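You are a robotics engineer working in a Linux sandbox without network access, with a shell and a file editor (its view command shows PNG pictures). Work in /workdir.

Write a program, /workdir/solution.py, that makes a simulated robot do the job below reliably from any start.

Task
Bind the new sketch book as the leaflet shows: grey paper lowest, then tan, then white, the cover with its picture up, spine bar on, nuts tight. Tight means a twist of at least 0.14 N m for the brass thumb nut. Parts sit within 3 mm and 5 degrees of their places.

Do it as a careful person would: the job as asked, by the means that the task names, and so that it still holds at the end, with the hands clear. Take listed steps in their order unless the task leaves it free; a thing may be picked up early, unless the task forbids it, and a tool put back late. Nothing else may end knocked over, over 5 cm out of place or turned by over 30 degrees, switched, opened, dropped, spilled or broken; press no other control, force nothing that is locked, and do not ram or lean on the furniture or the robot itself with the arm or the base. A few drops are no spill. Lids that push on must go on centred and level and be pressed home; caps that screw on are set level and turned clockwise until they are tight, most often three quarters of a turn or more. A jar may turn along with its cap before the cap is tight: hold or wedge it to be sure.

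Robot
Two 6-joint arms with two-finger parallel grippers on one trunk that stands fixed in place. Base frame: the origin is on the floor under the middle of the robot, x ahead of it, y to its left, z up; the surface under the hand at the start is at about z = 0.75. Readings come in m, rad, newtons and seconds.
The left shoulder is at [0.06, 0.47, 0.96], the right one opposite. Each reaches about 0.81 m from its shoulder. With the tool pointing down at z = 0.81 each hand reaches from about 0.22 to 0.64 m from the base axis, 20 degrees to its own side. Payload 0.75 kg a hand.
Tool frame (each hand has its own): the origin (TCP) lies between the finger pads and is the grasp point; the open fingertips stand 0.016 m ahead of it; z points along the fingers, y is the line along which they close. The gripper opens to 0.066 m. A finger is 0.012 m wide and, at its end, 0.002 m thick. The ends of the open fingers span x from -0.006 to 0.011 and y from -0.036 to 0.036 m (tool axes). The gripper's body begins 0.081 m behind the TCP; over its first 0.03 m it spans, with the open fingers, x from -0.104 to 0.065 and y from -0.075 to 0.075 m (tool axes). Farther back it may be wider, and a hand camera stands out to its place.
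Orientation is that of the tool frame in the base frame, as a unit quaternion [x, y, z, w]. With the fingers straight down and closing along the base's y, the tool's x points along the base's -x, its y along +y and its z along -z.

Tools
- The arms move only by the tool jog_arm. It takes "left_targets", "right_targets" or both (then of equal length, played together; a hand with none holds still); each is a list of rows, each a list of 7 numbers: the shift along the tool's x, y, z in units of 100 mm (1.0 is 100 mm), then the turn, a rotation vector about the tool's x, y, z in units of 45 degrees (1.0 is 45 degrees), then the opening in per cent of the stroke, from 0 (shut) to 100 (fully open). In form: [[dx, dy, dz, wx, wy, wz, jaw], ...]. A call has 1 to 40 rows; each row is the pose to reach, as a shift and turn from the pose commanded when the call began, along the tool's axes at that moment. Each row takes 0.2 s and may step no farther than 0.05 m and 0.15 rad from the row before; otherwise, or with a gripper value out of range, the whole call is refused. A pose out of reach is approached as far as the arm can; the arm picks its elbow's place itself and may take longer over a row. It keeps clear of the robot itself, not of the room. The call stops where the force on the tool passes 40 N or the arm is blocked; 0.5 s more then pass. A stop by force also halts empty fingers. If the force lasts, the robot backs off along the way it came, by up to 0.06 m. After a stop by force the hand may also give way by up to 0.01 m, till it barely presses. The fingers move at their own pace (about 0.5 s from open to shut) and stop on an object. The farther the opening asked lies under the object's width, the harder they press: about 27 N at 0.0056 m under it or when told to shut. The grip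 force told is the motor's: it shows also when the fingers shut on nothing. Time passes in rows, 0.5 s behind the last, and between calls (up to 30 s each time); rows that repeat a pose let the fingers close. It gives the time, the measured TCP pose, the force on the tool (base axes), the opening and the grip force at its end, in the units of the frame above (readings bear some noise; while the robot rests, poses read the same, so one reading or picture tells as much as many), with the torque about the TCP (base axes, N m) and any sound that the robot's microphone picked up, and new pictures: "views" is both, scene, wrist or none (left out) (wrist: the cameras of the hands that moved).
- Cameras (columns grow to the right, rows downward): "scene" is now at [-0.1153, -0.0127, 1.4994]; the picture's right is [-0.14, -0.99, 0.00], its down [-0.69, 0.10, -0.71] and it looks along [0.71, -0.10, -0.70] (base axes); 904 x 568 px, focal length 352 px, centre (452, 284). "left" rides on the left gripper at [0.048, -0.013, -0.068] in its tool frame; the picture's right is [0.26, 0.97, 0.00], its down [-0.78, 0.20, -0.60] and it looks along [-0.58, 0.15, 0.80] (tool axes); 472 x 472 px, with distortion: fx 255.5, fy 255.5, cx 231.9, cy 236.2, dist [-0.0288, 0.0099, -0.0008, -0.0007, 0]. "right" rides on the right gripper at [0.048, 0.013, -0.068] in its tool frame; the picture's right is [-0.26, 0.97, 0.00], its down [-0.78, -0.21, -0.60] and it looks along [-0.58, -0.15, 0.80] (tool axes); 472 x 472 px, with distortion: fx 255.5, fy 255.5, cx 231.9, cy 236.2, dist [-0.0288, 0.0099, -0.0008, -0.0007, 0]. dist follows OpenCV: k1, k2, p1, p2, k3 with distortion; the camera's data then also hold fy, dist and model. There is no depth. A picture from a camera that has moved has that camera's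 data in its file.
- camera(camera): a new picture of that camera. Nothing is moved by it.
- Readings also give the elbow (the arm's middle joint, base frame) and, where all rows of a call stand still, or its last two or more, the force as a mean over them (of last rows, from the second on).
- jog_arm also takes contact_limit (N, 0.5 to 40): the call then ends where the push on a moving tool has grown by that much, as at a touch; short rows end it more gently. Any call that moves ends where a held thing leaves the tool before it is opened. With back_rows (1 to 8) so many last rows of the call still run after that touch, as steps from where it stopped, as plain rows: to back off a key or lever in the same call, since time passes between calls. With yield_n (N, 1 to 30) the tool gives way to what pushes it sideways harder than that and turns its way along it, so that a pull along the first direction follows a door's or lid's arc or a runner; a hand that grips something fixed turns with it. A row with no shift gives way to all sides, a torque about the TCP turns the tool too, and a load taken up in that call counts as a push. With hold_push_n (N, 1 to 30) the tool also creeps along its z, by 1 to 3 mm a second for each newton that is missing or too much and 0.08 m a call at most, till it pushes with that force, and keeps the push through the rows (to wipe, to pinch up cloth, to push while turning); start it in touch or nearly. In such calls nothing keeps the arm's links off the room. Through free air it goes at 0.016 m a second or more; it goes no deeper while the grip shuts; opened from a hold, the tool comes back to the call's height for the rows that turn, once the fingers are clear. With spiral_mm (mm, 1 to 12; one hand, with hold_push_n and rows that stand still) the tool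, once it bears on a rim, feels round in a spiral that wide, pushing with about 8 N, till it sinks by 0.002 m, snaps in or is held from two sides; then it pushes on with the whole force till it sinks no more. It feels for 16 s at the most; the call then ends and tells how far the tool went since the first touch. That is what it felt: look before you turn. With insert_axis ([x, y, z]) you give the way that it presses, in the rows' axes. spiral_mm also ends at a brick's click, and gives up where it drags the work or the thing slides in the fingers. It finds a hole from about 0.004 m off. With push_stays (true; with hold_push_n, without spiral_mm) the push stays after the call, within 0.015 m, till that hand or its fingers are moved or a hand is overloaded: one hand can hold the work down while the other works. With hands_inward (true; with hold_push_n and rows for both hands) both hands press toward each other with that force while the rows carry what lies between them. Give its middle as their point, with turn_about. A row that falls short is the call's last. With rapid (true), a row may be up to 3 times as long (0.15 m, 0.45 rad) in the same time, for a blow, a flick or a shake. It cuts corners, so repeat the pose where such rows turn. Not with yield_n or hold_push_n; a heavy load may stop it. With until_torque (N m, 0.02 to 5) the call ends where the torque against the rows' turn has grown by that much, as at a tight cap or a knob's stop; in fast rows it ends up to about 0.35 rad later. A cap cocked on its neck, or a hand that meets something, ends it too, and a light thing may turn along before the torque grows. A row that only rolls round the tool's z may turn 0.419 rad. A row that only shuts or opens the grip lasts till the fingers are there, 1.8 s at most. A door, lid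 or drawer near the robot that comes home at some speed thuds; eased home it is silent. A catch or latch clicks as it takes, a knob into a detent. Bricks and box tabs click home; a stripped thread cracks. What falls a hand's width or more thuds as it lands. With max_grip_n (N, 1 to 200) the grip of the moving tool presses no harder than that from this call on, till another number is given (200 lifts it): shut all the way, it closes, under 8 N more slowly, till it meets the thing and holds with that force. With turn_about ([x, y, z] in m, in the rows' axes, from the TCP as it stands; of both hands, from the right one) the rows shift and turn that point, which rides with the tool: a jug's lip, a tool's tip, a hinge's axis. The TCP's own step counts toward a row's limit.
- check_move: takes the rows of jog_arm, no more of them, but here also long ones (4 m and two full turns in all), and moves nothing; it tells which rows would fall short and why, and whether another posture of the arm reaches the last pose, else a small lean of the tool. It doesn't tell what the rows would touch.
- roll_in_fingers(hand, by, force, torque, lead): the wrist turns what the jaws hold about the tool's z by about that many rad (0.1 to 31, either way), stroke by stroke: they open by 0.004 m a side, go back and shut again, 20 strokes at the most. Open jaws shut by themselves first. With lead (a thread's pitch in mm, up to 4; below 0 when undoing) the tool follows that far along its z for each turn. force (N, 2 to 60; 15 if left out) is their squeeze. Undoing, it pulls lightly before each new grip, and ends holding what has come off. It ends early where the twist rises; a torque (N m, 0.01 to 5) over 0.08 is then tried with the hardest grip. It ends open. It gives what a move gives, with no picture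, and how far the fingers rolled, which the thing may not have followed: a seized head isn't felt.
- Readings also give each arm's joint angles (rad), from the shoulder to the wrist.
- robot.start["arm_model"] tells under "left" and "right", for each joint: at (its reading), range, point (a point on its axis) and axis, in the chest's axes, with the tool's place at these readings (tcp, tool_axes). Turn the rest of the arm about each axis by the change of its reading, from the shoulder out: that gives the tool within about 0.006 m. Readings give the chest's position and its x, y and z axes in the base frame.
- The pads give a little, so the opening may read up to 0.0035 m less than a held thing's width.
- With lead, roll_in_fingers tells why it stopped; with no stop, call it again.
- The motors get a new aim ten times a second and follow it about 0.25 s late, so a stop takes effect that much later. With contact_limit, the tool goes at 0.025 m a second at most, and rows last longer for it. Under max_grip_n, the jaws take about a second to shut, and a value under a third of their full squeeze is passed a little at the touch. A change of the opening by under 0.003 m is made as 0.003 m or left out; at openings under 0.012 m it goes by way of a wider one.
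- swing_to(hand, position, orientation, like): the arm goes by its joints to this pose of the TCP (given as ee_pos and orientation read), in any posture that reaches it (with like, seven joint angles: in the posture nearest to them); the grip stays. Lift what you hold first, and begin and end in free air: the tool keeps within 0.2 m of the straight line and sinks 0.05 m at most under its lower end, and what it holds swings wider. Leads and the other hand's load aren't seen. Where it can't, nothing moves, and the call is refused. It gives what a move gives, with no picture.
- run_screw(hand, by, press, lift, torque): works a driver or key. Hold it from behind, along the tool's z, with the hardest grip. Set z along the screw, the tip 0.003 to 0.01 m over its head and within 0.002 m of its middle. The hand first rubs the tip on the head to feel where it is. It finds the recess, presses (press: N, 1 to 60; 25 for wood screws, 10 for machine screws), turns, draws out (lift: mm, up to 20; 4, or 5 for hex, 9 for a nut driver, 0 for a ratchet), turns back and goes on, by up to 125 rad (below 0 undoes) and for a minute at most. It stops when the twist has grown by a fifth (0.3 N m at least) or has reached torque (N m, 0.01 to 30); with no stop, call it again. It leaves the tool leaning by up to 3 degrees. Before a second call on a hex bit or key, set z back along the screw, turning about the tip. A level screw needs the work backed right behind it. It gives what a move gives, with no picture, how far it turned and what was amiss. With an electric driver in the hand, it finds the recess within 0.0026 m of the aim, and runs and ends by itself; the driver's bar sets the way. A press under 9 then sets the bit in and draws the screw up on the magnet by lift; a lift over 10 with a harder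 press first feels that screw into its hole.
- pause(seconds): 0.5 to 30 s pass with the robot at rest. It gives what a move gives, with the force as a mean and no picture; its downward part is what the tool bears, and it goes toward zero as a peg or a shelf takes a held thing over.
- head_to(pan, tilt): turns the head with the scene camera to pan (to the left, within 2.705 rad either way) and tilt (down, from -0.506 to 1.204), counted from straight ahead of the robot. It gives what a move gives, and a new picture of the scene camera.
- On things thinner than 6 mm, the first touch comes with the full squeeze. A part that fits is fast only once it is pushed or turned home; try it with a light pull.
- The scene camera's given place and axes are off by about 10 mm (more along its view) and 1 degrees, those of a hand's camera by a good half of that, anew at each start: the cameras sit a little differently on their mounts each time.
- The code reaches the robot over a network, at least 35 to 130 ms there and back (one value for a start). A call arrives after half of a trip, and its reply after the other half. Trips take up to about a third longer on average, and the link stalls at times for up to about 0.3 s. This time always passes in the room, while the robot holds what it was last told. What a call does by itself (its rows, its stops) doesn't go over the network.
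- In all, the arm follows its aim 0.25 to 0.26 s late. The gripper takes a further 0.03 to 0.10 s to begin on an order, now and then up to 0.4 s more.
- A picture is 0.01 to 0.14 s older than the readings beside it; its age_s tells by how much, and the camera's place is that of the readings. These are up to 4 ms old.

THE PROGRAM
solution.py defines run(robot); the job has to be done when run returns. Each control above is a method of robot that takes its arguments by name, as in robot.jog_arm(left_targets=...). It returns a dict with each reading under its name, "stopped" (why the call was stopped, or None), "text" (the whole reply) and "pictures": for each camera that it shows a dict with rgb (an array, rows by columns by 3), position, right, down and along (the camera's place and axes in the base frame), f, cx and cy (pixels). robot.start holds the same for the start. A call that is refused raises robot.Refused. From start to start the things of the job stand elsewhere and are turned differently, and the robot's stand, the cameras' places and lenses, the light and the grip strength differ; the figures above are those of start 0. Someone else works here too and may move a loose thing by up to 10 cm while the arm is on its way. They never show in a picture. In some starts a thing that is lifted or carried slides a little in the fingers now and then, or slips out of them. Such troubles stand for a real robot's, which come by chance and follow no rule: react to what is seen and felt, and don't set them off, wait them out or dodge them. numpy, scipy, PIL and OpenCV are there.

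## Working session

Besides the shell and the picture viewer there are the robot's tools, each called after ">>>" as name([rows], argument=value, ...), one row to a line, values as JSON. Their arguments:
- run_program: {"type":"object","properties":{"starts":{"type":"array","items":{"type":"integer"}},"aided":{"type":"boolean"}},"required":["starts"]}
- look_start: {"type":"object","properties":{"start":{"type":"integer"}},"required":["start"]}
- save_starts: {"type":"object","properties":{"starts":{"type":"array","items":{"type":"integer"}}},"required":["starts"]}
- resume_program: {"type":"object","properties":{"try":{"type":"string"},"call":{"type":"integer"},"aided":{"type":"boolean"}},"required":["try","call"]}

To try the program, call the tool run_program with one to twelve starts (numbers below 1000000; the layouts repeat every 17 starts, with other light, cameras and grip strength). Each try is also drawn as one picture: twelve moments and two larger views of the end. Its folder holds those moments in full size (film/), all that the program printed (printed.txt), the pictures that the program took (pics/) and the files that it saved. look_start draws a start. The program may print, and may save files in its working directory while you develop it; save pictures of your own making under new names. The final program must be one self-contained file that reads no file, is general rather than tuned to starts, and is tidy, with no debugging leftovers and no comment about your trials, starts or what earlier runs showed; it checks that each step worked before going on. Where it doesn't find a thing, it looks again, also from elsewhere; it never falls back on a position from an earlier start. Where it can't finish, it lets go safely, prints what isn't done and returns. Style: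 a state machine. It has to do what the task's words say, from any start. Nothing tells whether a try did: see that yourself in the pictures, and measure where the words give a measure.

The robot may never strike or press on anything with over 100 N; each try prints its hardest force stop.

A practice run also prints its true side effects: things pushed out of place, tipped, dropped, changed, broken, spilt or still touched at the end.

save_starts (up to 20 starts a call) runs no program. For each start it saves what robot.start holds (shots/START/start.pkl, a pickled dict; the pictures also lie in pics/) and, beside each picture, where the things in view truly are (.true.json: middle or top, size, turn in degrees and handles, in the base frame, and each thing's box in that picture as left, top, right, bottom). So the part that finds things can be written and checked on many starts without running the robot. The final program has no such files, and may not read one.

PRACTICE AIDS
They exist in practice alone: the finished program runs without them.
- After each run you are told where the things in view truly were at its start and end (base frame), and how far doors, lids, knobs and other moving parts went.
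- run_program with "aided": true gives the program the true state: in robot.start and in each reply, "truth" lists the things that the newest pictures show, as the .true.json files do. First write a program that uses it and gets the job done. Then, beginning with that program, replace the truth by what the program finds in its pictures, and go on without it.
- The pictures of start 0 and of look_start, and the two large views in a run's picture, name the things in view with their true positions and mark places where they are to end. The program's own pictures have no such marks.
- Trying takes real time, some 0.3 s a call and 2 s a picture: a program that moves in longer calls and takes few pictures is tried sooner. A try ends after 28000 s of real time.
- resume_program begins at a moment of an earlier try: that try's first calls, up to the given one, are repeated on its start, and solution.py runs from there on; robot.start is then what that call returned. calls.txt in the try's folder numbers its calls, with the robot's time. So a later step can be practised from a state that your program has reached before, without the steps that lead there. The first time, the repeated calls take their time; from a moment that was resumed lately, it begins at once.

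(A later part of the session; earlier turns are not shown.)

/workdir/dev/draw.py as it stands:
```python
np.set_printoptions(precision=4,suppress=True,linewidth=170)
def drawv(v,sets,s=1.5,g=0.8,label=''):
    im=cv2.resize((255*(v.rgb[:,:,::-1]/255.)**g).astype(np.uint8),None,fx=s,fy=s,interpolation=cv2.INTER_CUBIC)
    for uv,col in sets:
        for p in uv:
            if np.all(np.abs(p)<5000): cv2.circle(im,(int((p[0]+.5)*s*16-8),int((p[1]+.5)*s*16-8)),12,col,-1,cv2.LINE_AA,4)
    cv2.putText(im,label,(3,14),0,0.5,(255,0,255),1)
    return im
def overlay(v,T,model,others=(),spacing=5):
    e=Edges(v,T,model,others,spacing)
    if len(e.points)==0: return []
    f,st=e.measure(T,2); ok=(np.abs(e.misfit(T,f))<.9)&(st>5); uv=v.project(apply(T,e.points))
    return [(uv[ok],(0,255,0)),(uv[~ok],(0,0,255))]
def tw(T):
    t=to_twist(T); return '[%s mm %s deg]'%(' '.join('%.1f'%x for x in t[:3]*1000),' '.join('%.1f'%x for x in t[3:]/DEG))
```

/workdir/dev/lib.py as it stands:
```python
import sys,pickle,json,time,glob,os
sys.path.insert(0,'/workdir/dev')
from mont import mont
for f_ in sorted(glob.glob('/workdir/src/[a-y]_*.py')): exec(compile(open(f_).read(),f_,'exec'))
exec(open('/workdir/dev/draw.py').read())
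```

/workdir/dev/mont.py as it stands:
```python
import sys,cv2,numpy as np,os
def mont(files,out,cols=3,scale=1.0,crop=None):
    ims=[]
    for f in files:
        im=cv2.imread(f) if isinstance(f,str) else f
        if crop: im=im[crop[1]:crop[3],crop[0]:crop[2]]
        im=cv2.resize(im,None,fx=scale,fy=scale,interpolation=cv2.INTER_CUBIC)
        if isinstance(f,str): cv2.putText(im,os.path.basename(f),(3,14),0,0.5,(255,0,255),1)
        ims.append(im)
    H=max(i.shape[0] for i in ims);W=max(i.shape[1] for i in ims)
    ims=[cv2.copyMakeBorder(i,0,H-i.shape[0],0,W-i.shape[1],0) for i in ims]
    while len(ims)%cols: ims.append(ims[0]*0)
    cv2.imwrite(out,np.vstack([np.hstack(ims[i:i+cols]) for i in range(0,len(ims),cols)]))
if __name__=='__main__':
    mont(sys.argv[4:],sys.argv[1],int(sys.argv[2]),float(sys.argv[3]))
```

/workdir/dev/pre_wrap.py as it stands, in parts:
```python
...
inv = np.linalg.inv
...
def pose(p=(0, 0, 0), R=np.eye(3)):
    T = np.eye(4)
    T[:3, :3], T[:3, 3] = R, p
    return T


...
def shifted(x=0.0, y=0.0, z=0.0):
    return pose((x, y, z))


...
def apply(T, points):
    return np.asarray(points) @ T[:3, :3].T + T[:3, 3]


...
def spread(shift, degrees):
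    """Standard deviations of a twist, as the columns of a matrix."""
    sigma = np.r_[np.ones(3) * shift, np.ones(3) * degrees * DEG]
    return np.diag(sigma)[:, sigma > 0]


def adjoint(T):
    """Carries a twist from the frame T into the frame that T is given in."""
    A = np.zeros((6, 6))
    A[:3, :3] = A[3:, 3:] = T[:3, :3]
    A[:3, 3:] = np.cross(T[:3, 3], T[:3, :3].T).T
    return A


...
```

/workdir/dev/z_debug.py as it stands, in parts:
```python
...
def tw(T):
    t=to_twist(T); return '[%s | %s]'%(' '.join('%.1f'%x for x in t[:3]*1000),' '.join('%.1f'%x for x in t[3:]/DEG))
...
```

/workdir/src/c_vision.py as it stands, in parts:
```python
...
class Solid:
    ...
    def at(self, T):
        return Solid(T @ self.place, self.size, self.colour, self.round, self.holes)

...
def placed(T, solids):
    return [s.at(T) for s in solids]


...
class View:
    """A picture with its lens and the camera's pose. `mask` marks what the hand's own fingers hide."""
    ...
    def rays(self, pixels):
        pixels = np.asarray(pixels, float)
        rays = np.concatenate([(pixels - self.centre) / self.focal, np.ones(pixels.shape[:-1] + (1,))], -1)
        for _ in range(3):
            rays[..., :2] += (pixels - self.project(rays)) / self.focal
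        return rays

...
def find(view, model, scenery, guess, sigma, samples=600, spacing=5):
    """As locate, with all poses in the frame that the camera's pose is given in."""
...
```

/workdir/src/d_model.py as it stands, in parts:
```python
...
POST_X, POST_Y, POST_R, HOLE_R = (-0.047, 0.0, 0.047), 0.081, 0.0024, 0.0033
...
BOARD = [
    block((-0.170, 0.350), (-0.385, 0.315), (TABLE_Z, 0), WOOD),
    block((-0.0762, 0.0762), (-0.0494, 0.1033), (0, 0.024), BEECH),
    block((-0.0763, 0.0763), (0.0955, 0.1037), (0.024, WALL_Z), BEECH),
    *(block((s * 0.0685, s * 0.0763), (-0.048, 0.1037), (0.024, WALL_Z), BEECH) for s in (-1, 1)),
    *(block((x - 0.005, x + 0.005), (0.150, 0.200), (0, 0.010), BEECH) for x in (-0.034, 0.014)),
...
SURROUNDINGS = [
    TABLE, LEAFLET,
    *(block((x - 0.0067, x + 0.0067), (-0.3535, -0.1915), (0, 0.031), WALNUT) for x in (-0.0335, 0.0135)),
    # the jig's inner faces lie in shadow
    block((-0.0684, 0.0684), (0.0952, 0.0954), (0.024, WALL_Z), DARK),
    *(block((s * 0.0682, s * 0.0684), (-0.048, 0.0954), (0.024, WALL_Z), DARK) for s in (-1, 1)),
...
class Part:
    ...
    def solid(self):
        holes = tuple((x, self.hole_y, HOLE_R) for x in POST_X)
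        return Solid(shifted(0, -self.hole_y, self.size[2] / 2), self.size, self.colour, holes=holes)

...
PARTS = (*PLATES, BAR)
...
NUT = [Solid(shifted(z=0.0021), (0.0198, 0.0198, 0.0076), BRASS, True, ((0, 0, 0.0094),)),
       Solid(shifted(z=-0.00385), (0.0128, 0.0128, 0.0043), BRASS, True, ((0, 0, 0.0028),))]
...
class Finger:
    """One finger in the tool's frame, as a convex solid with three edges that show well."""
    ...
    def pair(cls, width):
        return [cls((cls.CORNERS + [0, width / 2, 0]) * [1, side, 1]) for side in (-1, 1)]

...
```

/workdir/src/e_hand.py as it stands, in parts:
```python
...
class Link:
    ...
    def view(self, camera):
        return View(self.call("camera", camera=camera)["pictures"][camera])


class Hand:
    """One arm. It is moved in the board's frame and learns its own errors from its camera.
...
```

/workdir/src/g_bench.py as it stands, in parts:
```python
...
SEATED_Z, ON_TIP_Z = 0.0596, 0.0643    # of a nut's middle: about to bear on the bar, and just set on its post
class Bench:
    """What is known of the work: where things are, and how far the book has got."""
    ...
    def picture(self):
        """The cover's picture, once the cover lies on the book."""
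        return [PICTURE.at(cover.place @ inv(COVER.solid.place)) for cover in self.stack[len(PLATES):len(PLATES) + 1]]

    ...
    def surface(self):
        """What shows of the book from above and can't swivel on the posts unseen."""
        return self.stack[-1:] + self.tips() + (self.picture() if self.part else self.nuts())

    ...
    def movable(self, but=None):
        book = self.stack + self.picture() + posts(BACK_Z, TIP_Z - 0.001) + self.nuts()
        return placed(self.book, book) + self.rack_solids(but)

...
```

```bash
cd /workdir && cat > dev/n50.py <<'E'
exec(open('/workdir/dev/lib.py').read())
def load(run,n,cam='left'):
    j=json.load(open('/workdir/runs/%s/pics/%03d_%s.json'%(run,n,cam))); j['rgb']=cv2.imread('/workdir/runs/%s/pics/%03d_%s.png'%(run,n,cam))[:,:,::-1].copy(); return View(j)
class L: now={'left_grip_width':0.0195,'left_joint angles':[0,0,0,1,0,1,0]}
h=Hand(L,'left')
def mask(view):
    for finger in placed(inv(h.mount), Finger.pair(0.0195)):
        corners = finger.corners[:, :2] / np.maximum(finger.corners[:, 2:], 0.004) * view.focal + view.centre
        tip = corners[:2].mean(0)
        outline = np.vstack([corners, tip + 4 * (corners[[2, 5]] - tip)])
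        cv2.fillConvexPoly(view.mask, cv2.convexHull(outline.astype(np.int32)), 1)
    view.mask = cv2.dilate(view.mask, np.ones((17, 17), np.uint8))
b=Bench(); b.rack={}
for p in PARTS: b.stack.append(p.solid.at(shifted(0,POST_Y,b.stack_z)))
b.heights={0.047:0.059}; b.post=0.0
B=shifted(0.523,0.008,0.762); corr=np.eye(4); ims=[]; book=np.eye(4)
for n in [412,415,417,419,421,423,425,427,429,431,433,435,437,443,449]:
    v=load('058_start87',n); mask(v); told=inv(B)@v.pose; v.pose=told@corr
    first=n==412
    nutc=shifted(-0.0125,0.0,0.088) if first else nutc
    if first:
        f=find(v,BOARD+b.surface(),SURROUNDINGS+b.movable(),np.eye(4),adjoint(told)@spread(0.008,2.5),12000)
        v.pose=inv(f.place)@v.pose; corr=inv(told)@v.pose
        r=v.rays(np.array([[227.,212.]]))[0]*0.0198*255.5/53; nutc=inv(v.pose)@shifted(*apply(v.pose,r))
    nut=find(v,NUT,[],v.pose@nutc,spread(0.003,0),1000,3); nutc=inv(v.pose)@nut.place
    fb=find(v,BOARD,SURROUNDINGS+b.movable()+placed(nut.place,NUT),np.eye(4),adjoint(v.pose)@spread(0.0015,0.2),1000)
    piv=adjoint(shifted(0,POST_Y,0.06))
    fk=find(v,b.surface()+b.picture(),BOARD+SURROUNDINGS+placed(nut.place,NUT),book,piv@spread([0.002,0.002,0.002],[1,1,1]),2000); book=fk.place
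    print(n,'nut %.2f'%nut.share,'board %.2f %d'%(fb.share,fb.count),tw(fb.place),'book %.2f %d'%(fk.share,fk.count),tw(inv(fb.place@shifted(0,POST_Y,0.06))@fk.place@shifted(0,POST_Y,0.06)),'miss',((inv(fk.place@shifted(0,POST_Y,ON_TIP_Z))@nut.place)[:3,3]*1000).round(1))
    ims.append(drawv(v,overlay(v,inv(v.pose)@fk.place,b.surface()+b.picture())+overlay(v,nutc,NUT,spacing=3),0.9,label=str(n)))
mont([ims[k] for k in (0,3,4,5,11,14)],'/workdir/v/a.png',3)
E
python dev/n50.py
```

```text
412 nut 0.55 board 0.78 185 [-0.1 0.0 -0.3 mm 0.0 -0.0 -0.0 deg] book 0.92 190 [0.4 -1.1 -0.5 mm 2.0 0.7 -0.8 deg] miss [-17.3  21.2  49.2]
415 nut 0.82 board 0.84 147 [0.7 -0.5 0.3 mm 0.1 -0.0 0.0 deg] book 0.80 191 [0.4 -1.1 -0.6 mm 2.3 1.4 -1.0 deg] miss [ 0.5 -0.9  6.2]
417 nut 0.81 board 0.80 179 [0.9 -0.2 1.1 mm -0.3 -0.1 -0.0 deg] book 0.82 202 [0.3 -1.8 -0.9 mm 2.6 1.5 -0.9 deg] miss [2.4 2.2 4.1]
419 nut 0.80 board 0.78 174 [0.9 -0.2 1.0 mm -0.3 -0.1 -0.0 deg] book 0.83 203 [0.3 -1.6 -0.8 mm 2.6 1.6 -0.9 deg] miss [2.3 1.5 5.3]
421 nut 0.78 board 0.79 127 [1.4 -0.5 0.3 mm 0.0 -0.1 0.0 deg] book 0.87 180 [-0.3 -1.5 -0.3 mm 2.0 1.1 -0.2 deg] miss [ 1.3 -0.9 -2.1]
423 nut 0.80 board 0.85 125 [1.2 -0.8 0.3 mm 0.0 -0.1 0.0 deg] book 0.86 180 [0.7 -1.8 -0.2 mm 2.1 1.0 -0.5 deg] miss [ 0.9 -0.7 -1.6]
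425 nut 0.80 board 0.83 120 [1.0 -0.7 0.2 mm 0.0 -0.1 0.0 deg] book 0.86 182 [0.7 -1.9 -0.1 mm 2.2 1.0 -0.5 deg] miss [ 0.7 -0.6 -1.4]
427 nut 0.82 board 0.86 125 [1.1 -0.8 0.4 mm 0.1 -0.1 0.0 deg] book 0.86 182 [0.7 -1.0 -0.0 mm 2.1 1.0 -0.6 deg] miss [ 0.7 -0.6 -1.4]
429 nut 0.80 board 0.84 121 [1.2 -0.8 0.4 mm 0.0 -0.1 0.0 deg] book 0.86 182 [0.8 -1.0 0.4 mm 2.4 1.1 -0.5 deg] miss [ 0.8 -0.6 -1.4]
431 nut 0.82 board 0.86 126 [1.3 -0.8 0.5 mm 0.0 -0.1 0.0 deg] book 0.86 183 [0.8 -1.1 0.5 mm 2.4 1.1 -0.5 deg] miss [ 0.8 -0.6 -1.4]
433 nut 0.83 board 0.86 123 [1.0 -0.7 0.4 mm 0.0 -0.1 0.0 deg] book 0.87 186 [0.7 -1.5 -0.1 mm 2.2 1.0 -0.5 deg] miss [ 0.9 -0.7 -1.6]
435 nut 0.76 board 0.87 125 [1.2 -0.7 0.5 mm 0.0 -0.1 -0.0 deg] book 0.84 187 [2.1 -2.1 7.7 mm 4.1 3.2 -0.6 deg] miss [ 3.2 -2.2 -3.9]
437 nut 0.80 board 0.85 123 [1.1 -0.6 0.3 mm 0.0 -0.1 -0.0 deg] book 0.82 186 [2.1 -1.9 8.3 mm 4.5 3.2 -0.6 deg] miss [ 3.9 -2.6 -4.8]
443 nut 0.76 board 0.68 125 [0.9 -0.4 0.2 mm 0.0 -0.1 -0.0 deg] book 0.79 186 [3.1 -1.2 11.3 mm 5.5 3.8 -1.3 deg] miss [ 4.9 -3.2 -5.7]
449 nut 0.76 board 0.72 125 [1.0 -0.3 0.4 mm -0.0 -0.1 -0.0 deg] book 0.81 186 [2.7 -0.5 10.2 mm 5.1 3.7 -1.2 deg] miss [ 5.  -3.2 -6. ]
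```

View /workdir/v/a.png

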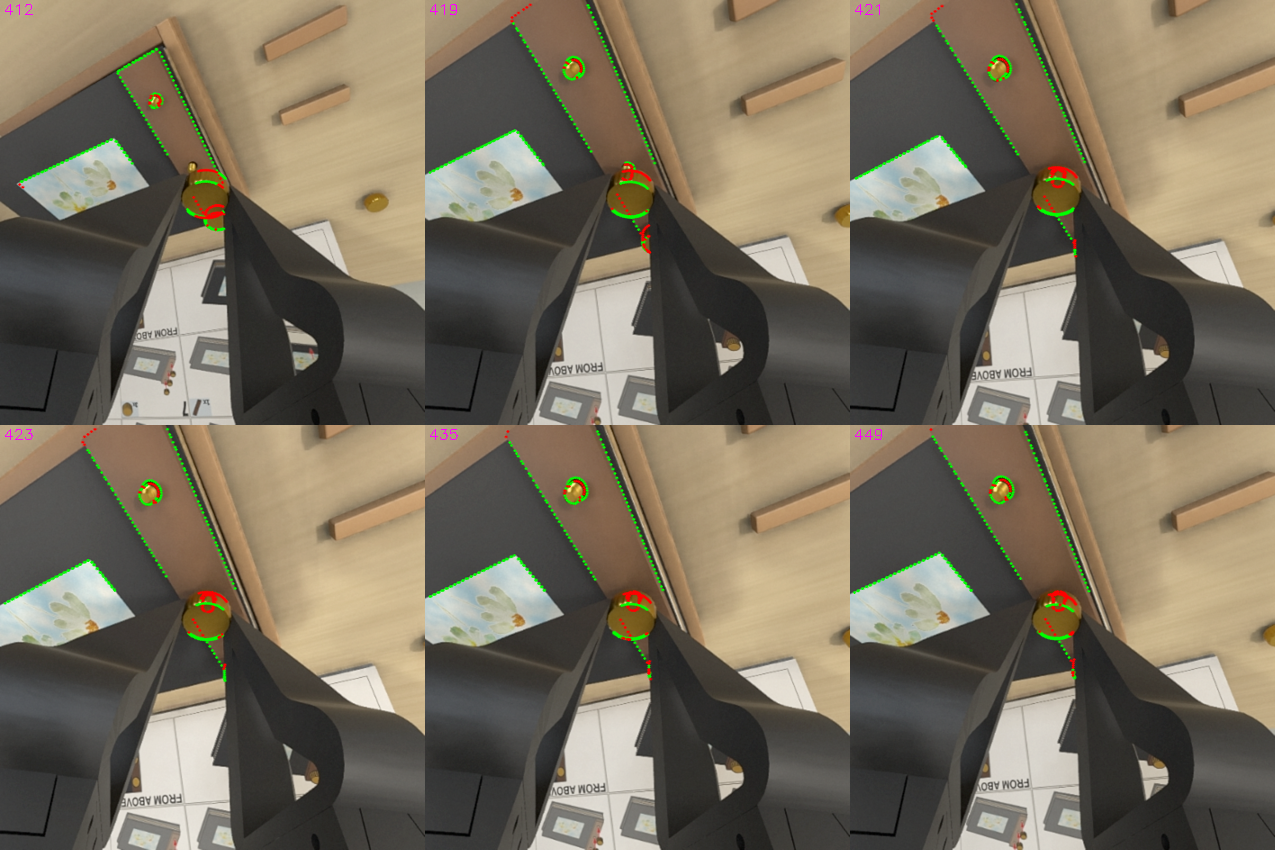

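```bash
cd /workdir && grep -n "" runs/059_start82/log.txt | grep -v truth | awk '/== find_bar/{f=1} f' | head -60 | cut -c1-170; echo; grep -n -B8 "isn't seen in the rack" runs/059_start82/log.txt | grep -v truth | cut -c1-170 | head -30; grep -n "TROUBLE\|== recover" runs/059_start82/log.txt | head -20
```

```text
276:[137 181s] == find_bar
278:    fit 131 v49 l 12 solids share 0.80 n 235 cost 0.9 moved [0.7 0.4 0.2 | 0.2 0.1 0.0]
279:    fit 132 v49 l 1 solids share 0.74 n 49 cost 0.3 moved [-3.9 1.2 -0.3 | -0.0 -0.3 -0.2]
280:[140 188s] == take_bar
282:    fit 133 v50 l 12 solids share 0.67 n 69 cost 0.7 moved [-1.3 0.8 -0.4 | -0.1 -0.1 0.0]
283:    fit 134 v50 l 1 solids share 0.54 n 116 cost 0.1 moved [0.0 -0.0 0.2 | 0.2 0.0 0.1]
284:[143 192s] bar [-9.9 175.2 9.7 | -0.0 -0.3 -0.2] [-9.8 175.1 9.9 | 0.2 -0.3 -0.0] 0.54
285:[143 192s] TROUBLE the spine bar isn't where it was seen
286:[143 192s] == recover
287:[145 195s] == take_up
288:[145 195s] == check_part
290:    fit 135 v51 l 7 solids share 0.58 n 102 cost 0.4 moved [0.8 -1.2 -0.3 | 0.0 -0.1 -0.1]
291:    fit 136 v51 l 3 solids share 0.86 n 68 cost 0.3 moved [0.2 -0.3 0.0 | -0.0 0.0 0.2]
292:[147 199s] posts [-0.3 -0.1 -0.0 | 0.0 0.0 0.2] 0.86
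293:    fit 137 v51 l 1 solids share 0.20 n 31 cost 0.5 moved [0.2 -1.1 0.8 | 0.2 -0.6 0.1]
294:[147 199s] seated [0.2 -1.1 0.8 | 0.2 -0.6 0.1] 0.2
296:    fit 138 v52 l 7 solids share 0.45 n 80 cost 1.3 moved [0.6 1.0 0.9 | -0.0 0.1 0.1]
297:    fit 139 v52 l 3 solids share 0.72 n 58 cost 0.1 moved [0.2 -0.0 0.0 | 0.0 0.0 0.1]
298:[150 202s] posts [-0.1 -0.1 -0.0 | 0.0 0.0 0.3] 0.72
299:    fit 140 v52 l 1 solids share 0.32 n 38 cost 4.8 moved [-0.3 -1.2 6.4 | -2.6 -0.4 -0.2]
300:[150 202s] seated [-0.3 -1.2 6.4 | -2.6 -0.4 -0.2] 0.32
302:    fit 141 v53 l 7 solids share 0.54 n 110 cost 0.5 moved [-0.5 -0.7 -0.2 | 0.1 -0.0 -0.1]
303:    fit 142 v53 l 3 solids share 0.88 n 61 cost 0.2 moved [-0.2 0.4 0.0 | -0.0 0.0 -0.1]
304:[153 205s] posts [-0.3 0.3 -0.0 | 0.0 -0.0 0.2] 0.88
305:    fit 143 v53 l 1 solids share 0.18 n 22 cost 1.1 moved [0.1 0.4 -3.9 | -0.1 0.6 -0.1]
306:[153 205s] seated [0.1 0.4 -3.9 | -0.1 0.6 -0.1] 0.18
307:[153 205s] == find_bar
309:    fit 144 v54 l 12 solids share 0.82 n 236 cost 0.7 moved [0.6 0.0 0.3 | 0.1 0.1 -0.1]
310:    fit 145 v54 l 1 solids share 0.77 n 51 cost 0.3 moved [-4.0 1.0 -0.4 | -0.0 -0.3 -0.0]
311:[156 210s] == take_bar
313:    fit 146 v55 l 12 solids share 0.68 n 67 cost 1.6 moved [-1.6 -0.2 -1.2 | -0.1 -0.2 0.1]
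314:    fit 147 v55 l 1 solids share 0.54 n 113 cost 0.2 moved [0.1 0.2 0.3 | 0.3 0.2 0.0]
315:[159 214s] bar [-10.0 175.0 9.6 | -0.0 -0.3 -0.0] [-9.8 175.2 9.9 | 0.3 -0.1 -0.0] 0.54
316:[159 214s] TROUBLE the spine bar isn't where it was seen
317:[159 214s] == recover
318:[161 217s] == take_up
319:[161 217s] == check_part
321:    fit 148 v56 l 7 solids share 0.56 n 99 cost 0.5 moved [1.2 -1.3 -0.6 | 0.1 0.0 -0.1]
322:    fit 149 v56 l 3 solids share 0.93 n 74 cost 0.0 moved [-0.0 -0.2 0.0 | -0.0 -0.0 0.0]
323:[163 221s] posts [-0.4 0.1 -0.0 | 0.0 0.0 0.3] 0.92
324:    fit 150 v56 l 1 solids share 0.43 n 68 cost 2.0 moved [-1.0 1.0 -2.8 | -0.4 -1.2 -0.2]
325:[163 221s] seated [-1.0 1.0 -2.8 | -0.4 -1.2 -0.2] 0.43
327:    fit 151 v57 l 7 solids share 0.47 n 74 cost 0.9 moved [-0.4 0.5 0.7 | -0.1 0.1 -0.1]
328:    fit 152 v57 l 3 solids share 0.84 n 68 cost 0.1 moved [0.0 -0.2 -0.0 | 0.0 0.0 0.0]
329:[167 224s] posts [-0.3 -0.1 -0.0 | 0.0 0.0 0.3] 0.84
330:    fit 153 v57 l 1 solids share 0.29 n 33 cost 6.1 moved [-1.2 -0.4 7.1 | -2.5 -0.2 -0.2]
331:[167 224s] seated [-1.2 -0.4 7.1 | -2.5 -0.2 -0.2] 0.29
333:    fit 154 v58 l 7 solids share 0.68 n 106 cost 6.4 moved [0.1 -2.5 1.3 | -0.2 -0.2 -0.0]
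334:    fit 155 v58 l 3 solids share 0.78 n 52 cost 2.7 moved [1.4 0.6 0.0 | -0.0 0.0 0.4]
335:[170 227s] posts [1.1 0.4 -0.0 | 0.0 0.0 0.7] 0.78
336:    fit 156 v58 l 1 solids share 0.23 n 35 cost 1.0 moved [0.4 -1.1 2.4 | 0.1 -0.7 -0.2]
337:[170 227s] seated [0.4 -1.1 2.4 | 0.1 -0.7 -0.2] 0.23
338:[170 227s] == find_bar
340:    fit 157 v59 l 12 solids share 0.78 n 161 cost 0.7 moved [0.4 0.4 -0.4 | -0.1 0.1 0.1]
341:    fit 158 v59 l 1 solids share 0.65 n 43 cost 0.3 moved [-3.6 0.9 -0.2 | -0.0 -0.4 -0.0]
342:[173 232s] == take_bar
344:    fit 159 v60 l 12 solids share 0.59 n 68 cost 1.4 moved [-0.9 0.5 0.1 | -0.1 0.1 0.2]
345:    fit 160 v60 l 1 solids share 0.59 n 115 cost 0.6 moved [-0.2 0.2 0.5 | 0.4 0.4 0.1]
346:[176 236s] bar [-9.6 174.9 9.8 | -0.0 -0.4 -0.0] [-9.8 175.2 10.3 | 0.4 -0.1 0.1] 0.59
348:    fit 161 v61 l 12 solids share 0.53 n 50 cost 0.5 moved [-0.4 0.4 -0.2 | -0.0 -0.0 -0.1]

153-    fit 77 v28 l 1 solids share 0.68 n 114 cost 3.4 moved [-0.9 -0.5 0.0 | -0.0 -0.0 -0.8]
154-[76 106s] == take_plate
156-    fit 78 v29 r 13 solids share 0.26 n 41 cost 1.3 moved [-0.2 1.0 -2.2 | -0.1 0.3 -0.2]
157-    fit 79 v29 r 13 solids share 0.54 n 54 cost 3.3 moved [9.7 -1.9 -6.1 | -0.9 -1.6 -1.0]
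158-[79 110s]    not placed
159-    fit 80 v29 r 1 solids share 0.82 n 81 cost 7.7 moved [-0.2 -0.3 -1.0 | -2.7 -0.4 0.2]
160-[79 110s] in rack [-0.2 -0.3 -1.0 | -2.7 -0.4 0.2] 0.82
161:[79 110s] TROUBLE the white paper isn't seen in the rack
--
163-[81 114s] == take_up
164-[81 114s] == take_plate
166-    fit 81 v30 r 13 solids share 0.39 n 44 cost 2.1 moved [0.8 -0.8 -5.3 | -0.2 0.4 -0.5]
167-    fit 82 v30 r 13 solids share 0.39 n 44 cost 0.8 moved [1.2 -1.0 -5.6 | -0.2 0.4 -0.5]
168-[85 117s]    not placed
169-    fit 83 v30 r 1 solids share 0.86 n 81 cost 8.1 moved [-0.1 0.4 -1.2 | -2.7 -0.4 0.3]
170-[85 117s] in rack [-0.1 0.4 -1.2 | -2.7 -0.4 0.3] 0.86
171:[85 117s] TROUBLE the white paper isn't seen in the rack
161:[79 110s] TROUBLE the white paper isn't seen in the rack
162:[79 110s] == recover
171:[85 117s] TROUBLE the white paper isn't seen in the rack
172:[85 117s] == recover
285:[143 192s] TROUBLE the spine bar isn't where it was seen
286:[143 192s] == recover
316:[159 214s] TROUBLE the spine bar isn't where it was seen
317:[159 214s] == recover
351:[178 238s] TROUBLE the spine bar isn't where it was seen
352:[178 238s] == recover
382:[196 263s] TROUBLE the spine bar isn't where it was seen
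383:[196 263s] == recover
413:[212 285s] TROUBLE the spine bar isn't where it was seen
414:[212 285s] == recover
448:[230 308s] TROUBLE the spine bar isn't where it was seen
449:[230 308s] == recover
1004:[479 681s] TROUBLE the nut isn't seen on its post
1005:[479 681s] == recover
```

```bash
cd /workdir && ls src dev | head -150 && wc -l src/* && cat src/a_geo.py src/c_vision.py
```

```text
dev:
arm.py
base.py
board.py
build.py
clear.py
crop.py
draw.py
e1.py
e10.py
e11.py
e2.py
e3.py
e4.py
e5.py
e6.py
e7.py
e8.py
e9.py
ed.py
embed.py
final.py
final_v1.py
final_v2.py
fing.pkl
fing.py
first.py
kin.py
lg.sh
lib.py
lint.py
mk.sh
mont.py
mv.py
n1.py
n10.py
n11.py
n12.py
n13.py
n14.py
n15.py
n16.py
n17.py
n18.py
n19.py
n2.py
n20.py
n21.py
n22.py
n23.py
n24.py
n3.py
n30.py
n31.py
n4.py
n40.py
n41.py
n5.py
n50.py
n6.py
n7.py
n8.py
n9.py
pk.py
pre_wrap.py
reg.py
res.sh
res1.pkl
res2.pkl
res3.pkl
rise.py
seats.py
seats2.py
show.py
st.py
strokes.py
sum.sh
t0.py
t1.py
t2.py
t3.py
t4.py
t5.py
t6.py
t7.py
t8.py
turns.py
vis0.py
w1.py
w2.py
w3.py
w4.py
x1.py
x10.py
x11.py
x12.py
x2.py
x3.py
x4.py
x5.py
x6.py
x7.py
x8.py
x9.py
yaw.py
z_debug.py

src:
a_geo.py
c_vision.py
d_model.py
e_hand.py
f_search.py
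g_bench.py
h_job.py
   99 src/a_geo.py
  291 src/c_vision.py
  128 src/d_model.py
  374 src/e_hand.py
  172 src/f_search.py
  119 src/g_bench.py
  770 src/h_job.py
 1953 total
"""Binds the sketch book.

The right hand takes the three papers and the cover from the rack and threads them onto the posts, while the left
hand's camera watches. The left hand then puts the spine bar on, and fetches and screws down the three thumb nuts.
All places are measured in the hands' pictures, from the board that the jig stands on.
"""
import functools
import itertools
import math
from collections import Counter
from dataclasses import dataclass, field

import cv2
import numpy as np
from scipy.spatial import ConvexHull
from scipy.spatial.transform import Rotation

# ---------------------------------------------------------------- geometry
# Poses are 4 x 4 matrices. A twist is [shift, rotation vector].

X, Y, Z = np.eye(3)
DEG = math.pi / 180
inv = np.linalg.inv
norm = np.linalg.norm


def pose(p=(0, 0, 0), R=np.eye(3)):
    T = np.eye(4)
    T[:3, :3], T[:3, 3] = R, p
    return T


def rot(v):
    return Rotation.from_rotvec(np.array(v, float)).as_matrix()


def rotvec(R):
    return Rotation.from_matrix(R[:3, :3]).as_rotvec()


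def turned(axis, degrees):
    return pose(R=rot(np.asarray(axis) * degrees * DEG))


def shifted(x=0.0, y=0.0, z=0.0):
    return pose((x, y, z))


def from_twist(v):
    return pose(v[:3], rot(v[3:]))


def to_twist(T):
    return np.r_[T[:3, 3], rotvec(T)]


def apply(T, points):
    return np.asarray(points) @ T[:3, :3].T + T[:3, 3]


def unit(v):
    return v / (norm(v, axis=-1, keepdims=True) + 1e-12)


def upright(R):
    """The rotation nearest to a matrix."""
    U, _, V = np.linalg.svd(R)
    return U @ V


def heading(T):
    """Degrees by which a pose is turned about the vertical."""
    return math.atan2(T[1, 0], T[0, 0]) / DEG


def lean(T):
    """Degrees between a pose's z and the vertical."""
    return math.acos(np.clip(T[2, 2], -1, 1)) / DEG


def level(T, z=None):
    """A pose without its lean."""
    return shifted(T[0, 3], T[1, 3], T[2, 3] if z is None else z) @ turned(Z, heading(T))


def spread(shift, degrees):
    """Standard deviations of a twist, as the columns of a matrix."""
    sigma = np.r_[np.ones(3) * shift, np.ones(3) * degrees * DEG]
    return np.diag(sigma)[:, sigma > 0]


def adjoint(T):
    """Carries a twist from the frame T into the frame that T is given in."""
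    A = np.zeros((6, 6))
    A[:3, :3] = A[3:, 3:] = T[:3, :3]
    A[:3, 3:] = np.cross(T[:3, 3], T[:3, :3].T).T
    return A


# ------------------------------------------------------------------ vision
# Things are found by fitting the edges of their models to a picture.

OPPONENT = np.array([[1 / 3, 1 / 3, 1 / 3], [2.0, -2.0, 0], [0.6, 0.6, -1.2]], np.float32)
SHADING = np.array([45, 8, 8])      # how much of a step in these three may be due to light alone


@dataclass
class Solid:
    """A box, or a cylinder along its z, with round holes along its z."""
    place: np.ndarray
    size: tuple
    colour: tuple
    round: bool = False
    holes: tuple = ()

    def at(self, T):
        return Solid(T @ self.place, self.size, self.colour, self.round, self.holes)

    def hit(self, rays):
        """Depth at which rays from the origin meet the solid, and the face's normal."""
        R, half = self.place[:3, :3], np.array(self.size) / 2
        eye, d = -self.place[:3, 3] @ R, rays @ R + 1e-12
        a, b = (-half - eye) / d, (half - eye) / d
        enter, leave = np.minimum(a, b), np.maximum(a, b)
        if self.round:
            dd, de = (d[:, :2] ** 2).sum(1), d[:, :2] @ eye[:2]
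            square = de ** 2 - dd * (eye[:2] @ eye[:2] - half[0] ** 2)
            root = np.sqrt(np.abs(square)) * np.sign(square)
            enter[:, :2], leave[:, :2] = ((-de - root) / dd)[:, None], ((-de + root) / dd)[:, None]
        depth = enter.max(1)
        depth[(depth > leave.min(1)) | (depth < 0)] = np.inf
        return depth, R.T[enter.argmax(1)]

    def distance(self, points):
        """How far points lie outside the solid's box."""
        beyond = np.abs(apply(inv(self.place), points)) - np.array(self.size) / 2
        return norm(np.maximum(beyond, 0), axis=1) + np.minimum(beyond.max(1), 0)

    def lowest(self):
        """The height of a cylinder's lowest point."""
        return self.place[2, 3] - (self.size[0] * norm(self.place[2, :2]) + self.size[2] * abs(self.place[2, 2])) / 2

    def outline(self, eye, step=0.0007):
        """Points along the edges that an eye may see, their directions, and which are rims of holes."""
        half = np.array(self.size) / 2
        eye = apply(inv(self.place), eye)
        lines, rings = [], [(x, y, math.copysign(half[2], eye[2]), r, True) for x, y, r in self.holes]
        if self.round:
            rings += [(0, 0, z, half[0], False) for z in (-half[2], half[2])]
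            wide = math.acos(min(1, half[0] / (norm(eye[:2]) + 1e-9)))
            for a in math.atan2(eye[1], eye[0]) + np.array([-wide, wide]):
                lines.append((half * [math.cos(a), math.sin(a), 0], 2))
        else:
            for k in range(3):
                for signs in ((1, 1), (1, -1), (-1, 1), (-1, -1)):
                    middle = half * np.insert(signs, k, 0)
                    if ((eye - middle) * middle > 0).any():
                        lines.append((middle, k))
        points, ways, rims = [], [], []
        for middle, k in lines:
            s = np.arange(step - half[k], half[k], step)
            points.append(middle + s[:, None] * np.eye(3)[k])
            ways.append(np.tile(np.eye(3)[k] * step, (len(s), 1)))
            rims.append(np.zeros(len(s), bool))
        for x, y, z, r, rim in rings:
            a = np.arange(0, 2 * math.pi, step / r)
            points.append(np.c_[x + r * np.cos(a), y + r * np.sin(a), 0 * a + z])
            ways.append(np.c_[-np.sin(a), np.cos(a), 0 * a] * step)
            rims.append(np.full(len(a), rim))
        if not points:
            return np.zeros((0, 3)), np.zeros((0, 3)), np.zeros(0, bool)
        return apply(self.place, np.vstack(points)), np.vstack(ways) @ self.place[:3, :3].T, np.concatenate(rims)


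def block(x, y, z, colour):
    """An upright box between pairs of limits."""
    limits = np.array([x, y, z], float)
    return Solid(pose(limits.mean(1)), tuple(np.abs(limits[:, 1] - limits[:, 0])), colour)


def placed(T, solids):
    return [s.at(T) for s in solids]


def cast(solids, rays, up):
    """Depth, colour and light for rays from the origin. Side faces get less light."""
    depth, light = np.full(len(rays), np.inf), np.ones(len(rays))
    colour = np.full((len(rays), 3), np.nan)
    for solid in solids:
        d, normal = solid.hit(rays)
        near = d < depth
        depth[near], colour[near], light[near] = d[near], solid.colour, 0.8 + 0.2 * np.abs(normal[near] @ up)
    return depth, colour, light


def ground(solids, places):
    """The height of the highest solid at each place (x, y); -inf where there is none."""
    places = np.reshape(places, (-1, 2))
    rays = np.c_[places / 1000, np.full(len(places), -1.0)]
    return 1000 - cast(placed(shifted(z=-1000), solids), rays, Z)[0]


class View:
    """A picture with its lens and the camera's pose. `mask` marks what the hand's own fingers hide."""

    def __init__(self, picture):
        self.rgb = np.asarray(picture["rgb"])
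        self.focal = np.array([picture["f"], picture.get("fy", picture["f"])])
        self.centre = np.array([picture["cx"], picture["cy"]], float)
        self.dist = np.array(picture.get("dist", np.zeros(5)), float)
        self.pose = pose(picture["position"], upright(np.c_[picture["right"], picture["down"], picture["along"]]))
        self.mask = np.zeros(self.rgb.shape[:2], np.uint8)
        self._blurred = {}

    def project(self, points):
        z = np.maximum(points[..., 2], 1e-4)
        x, y = points[..., 0] / z, points[..., 1] / z
        k1, k2, p1, p2, k3 = self.dist
        r = np.minimum(x * x + y * y, 3)
        g = 1 + r * (k1 + r * (k2 + r * k3))
        return np.stack([x * g + 2 * p1 * x * y + p2 * (r + 2 * x * x),
                         y * g + p1 * (r + 2 * y * y) + 2 * p2 * x * y], -1) * self.focal + self.centre

    def rays(self, pixels):
        pixels = np.asarray(pixels, float)
        rays = np.concatenate([(pixels - self.centre) / self.focal, np.ones(pixels.shape[:-1] + (1,))], -1)
        for _ in range(3):
            rays[..., :2] += (pixels - self.project(rays)) / self.focal
        return rays

    def shows(self, pixels, margin=4):
        limit = np.array(self.mask.shape[::-1]) - 1
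        u = np.clip(np.rint(pixels), 0, limit).astype(int)
        return ((pixels > margin) & (pixels < limit - margin)).all(-1) & (self.mask[u[..., 1], u[..., 0]] == 0)

    def colours(self, pixels, blur=0.7):
        """Brightness and two colour differences at pixels."""
        if blur not in self._blurred:
            self._blurred[blur] = cv2.GaussianBlur(self.rgb.astype(np.float32) @ OPPONENT.T, (0, 0), blur)
        grid = pixels.reshape(len(pixels), -1, 2).astype(np.float32)
        values = cv2.remap(self._blurred[blur], grid, None, cv2.INTER_LINEAR, borderMode=cv2.BORDER_REPLICATE)
        return values.reshape(pixels.shape[:-1] + (3,))


class Edges:
    """The edges that a model at T (in the camera's frame) should show among other solids."""

    def __init__(self, view, T, model, others, spacing, reach=1.5):
        self.view = view
        parts = [solid.outline(inv(T)[:3, 3]) for solid in model]
        points, ways, rims = (np.concatenate(column) for column in zip(*parts))
        owner = np.concatenate([np.full(len(part[0]), k) for k, part in enumerate(parts)])
        seen = apply(T, points)
        pixels = view.project(seen)
        along = view.project(apply(T, points + ways)) - pixels
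        inside = view.shows(pixels) & (seen[:, 2] > 0.01)
        dense = np.where(rims | np.array([solid.round for solid in model])[owner], 2.5, 1.0)
        keep = np.flatnonzero(np.diff(np.floor(np.cumsum(norm(along, axis=1) * inside * dense) / spacing), prepend=0))
        seen, pixels, normals = seen[keep], pixels[keep], unit(along[keep]) @ [[0, 1], [-1, 0]]
        rays = np.vstack([seen / seen[:, 2:], view.rays(pixels + reach * normals), view.rays(pixels - reach * normals)])
        depth, colour, light = cast(placed(T, model) + list(others), rays, view.pose[2, :3])
        colour, light = colour.reshape(3, -1, 3), light.reshape(3, -1, 1)
        contrast = (colour[1] * light[1] - colour[2] * light[2]) @ OPPONENT.T
        contrast = np.nan_to_num(contrast - np.clip(contrast, -SHADING, SHADING)) * ~rims[keep, None]
        good = (depth[:len(keep)] > seen[:, 2] - 0.0005) & ((colour[1] != colour[2]).any(1) | rims[keep])
        self.points, self.normals, self.contrast = points[keep][good], normals[good], contrast[good]
        self.owner, self.rims = owner[keep][good], rims[keep][good]
        self.sure = norm(self.contrast, axis=1)
        self.weight = np.where(self.rims, 1.0, np.clip(self.sure / 40, 0.35, 1))

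    def response(self, steps):
        """How far steps in colour across the edges go the way that is expected, if one is."""
        shape = (-1,) + (1,) * (steps.ndim - 2)
        signed, any_way = (steps * unit(self.contrast).reshape(shape + (3,))).sum(-1), 0.7 * norm(steps, axis=-1)
        return np.where(self.sure.reshape(shape) > 12, np.maximum(signed, np.minimum(2 * signed, any_way)), any_way)

    def score(self, T, twists, reach):
        """How well the picture agrees with the model moved by each of many twists."""
        R = T[:3, :3] @ Rotation.from_rotvec(twists[:, 3:]).as_matrix()
        seen = np.einsum("hij,nj->nhi", R, self.points, optimize=True) + apply(T, twists[:, :3])
        pixels = self.view.project(seen.astype(np.float32))
        side = reach * self.normals[:, None]
        steps = self.view.colours(pixels + side, reach / 2) - self.view.colours(pixels - side, reach / 2)
        agreement = np.clip(self.response(steps) / (20 + 0.5 * self.sure[:, None]), -0.5, 1)
        return self.weight @ (agreement * self.view.shows(pixels, 0)) / self.weight.sum()

    def measure(self, T, reach):
        """Where the picture has each edge, within `reach` pixels across it, and how strongly."""
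        pixels = self.view.project(apply(T, self.points))
        offsets = np.arange(-reach - 1, reach + 1.01, 0.5)
        across = pixels[:, None] + offsets[:, None] * self.normals[:, None]
        along = (self.normals @ [[0, 1], [-1, 0]])[:, None] * np.where(self.rims, 0.3, 1.2)[:, None, None]
        profile = sum(self.view.colours(across + k * along) for k in (-1, 0, 1)) / 3
        slope = self.response(profile[:, 2:] - profile[:, :-2])
        a, b, c, offsets = slope[:, :-2], slope[:, 1:-1], slope[:, 2:], offsets[2:-2]
        merit = np.maximum(b, 0) * (b > a) * (b >= c) * np.exp(-0.5 * (offsets / reach) ** 2)
        best = np.arange(len(pixels)), merit.argmax(1)
        offset = offsets[best[1]] + 0.25 * (a - c)[best] / np.minimum((a - 2 * b + c)[best], -1e-6)
        return pixels + offset[:, None] * self.normals, b[best] * (merit[best] > 0)

    def misfit(self, T, found):
        return ((self.view.project(apply(T, self.points)) - found) * self.normals).sum(1)

    def slopes(self, T):
        """Change of each edge's place across itself for a twist in the model's frame."""
        seen = apply(T, self.points)
        base = self.view.project(seen)
        g = np.stack([((self.view.project(seen + 1e-6 * axis) - base) * self.normals).sum(1) / 1e-6
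                      for axis in T[:3, :3].T], 1)
        return np.c_[g, np.cross(self.points, g)]


@dataclass
class Fit:
    place: np.ndarray          # of the model, in the camera's frame
    share: float = 0.0         # of the expected edges that were found
    count: int = 0
    cost: float = 0.0          # squared distance from the guess, in standard deviations
    information: np.ndarray = field(default_factory=lambda: np.zeros((6, 6)))

    @property
    def merit(self):
        return self.share * min(1.0, self.count / 25) - 0.003 * self.cost


def refine(view, model, others, guess, sigma, z, reaches, spacing):
    """Draws the model's edges onto those of the picture. Its pose is guess @ twist(sigma @ z)."""
    fit = Fit(guess)
    for step, reach in enumerate(reaches):
        T = guess @ from_twist(sigma @ z)
        if step % 2 == 0:
            edges = Edges(view, T, model, others, spacing)
            if len(edges.points) < 8:
                return fit, z
        found, strength = edges.measure(T, reach)
        trust = np.clip((strength - 2) / 8, 0, 1)
        for _ in range(3):
            back = np.eye(6)
            back[:3, :3] = rot(sigma[3:] @ z).T
            misfit, slopes = edges.misfit(T, found), edges.slopes(T)
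            weight = trust / (1 + (misfit / (0.4 * reach)) ** 2) ** 2
            J = slopes @ back @ sigma
            z = z - np.linalg.solve(J.T @ (J * weight[:, None]) + np.eye(len(z)), J.T @ (weight * misfit) + z)
            T = guess @ from_twist(sigma @ z)
        good = trust * (np.abs(edges.misfit(T, found)) < 0.9)
        fit = Fit(T, np.average(good, weights=edges.weight), int(good.sum()), z @ z,
                  slopes.T @ (slopes * weight[:, None]))
    return fit, z


def distinct(z, count, apart):
    """The first few of ranked hypotheses that differ from each other."""
    chosen = []
    while len(z) and len(chosen) < count:
        chosen.append(z[0])
        z = z[norm((z - z[0]) @ apart.T, axis=1) > 1]
    return np.array(chosen)


def locate(view, model, others, guess, sigma, samples=1500, spacing=5):
    """Finds a model near a guess of its pose in the camera's frame; sigma spans the doubt about it."""
    rng = np.random.default_rng(0)
    best = np.zeros((1, sigma.shape[1]))
    starts = list(best)
    if samples:
        z = 1.2 * rng.normal(size=(samples, sigma.shape[1]))
        for reach, scatter in ((6, 0.3), (4, 0.15), (3, 0.08), (2, 0.0)):
            T = guess @ from_twist(sigma @ best[0] * (reach < 4))
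            edges = Edges(view, T, model, others, 3 * spacing, min(reach, 3))
            if len(edges.points) < 5:
                break
            score = edges.score(guess, z @ sigma.T, reach) - 0.003 * (z * z).sum(1)
            pixels = np.linalg.qr(edges.slopes(T) @ sigma / math.sqrt(len(edges.points)), mode="r")
            best = distinct(z[np.argsort(-score)], max(10, samples // 200) if scatter else 4, pixels / max(reach, 3))
            z = np.vstack([best, best[rng.integers(len(best), size=samples // 2)]
                           + scatter * rng.normal(size=(samples // 2, sigma.shape[1]))])
        starts += list(best[:4])
    refined = [refine(view, model, others, guess, sigma, z, (5, 4, 3, 2), 2 * spacing) for z in starts]
    z = max(refined, key=lambda pair: pair[0].merit)[1]
    return refine(view, model, others, guess, sigma, z, (3, 2, 2, 2), spacing)[0]


def find(view, model, scenery, guess, sigma, samples=600, spacing=5):
    """As locate, with all poses in the frame that the camera's pose is given in."""
    back = inv(view.pose)
    fit = locate(view, model, placed(back, scenery), back @ guess, sigma, samples, spacing)
    fit.place = view.pose @ fit.place
    return fit
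```

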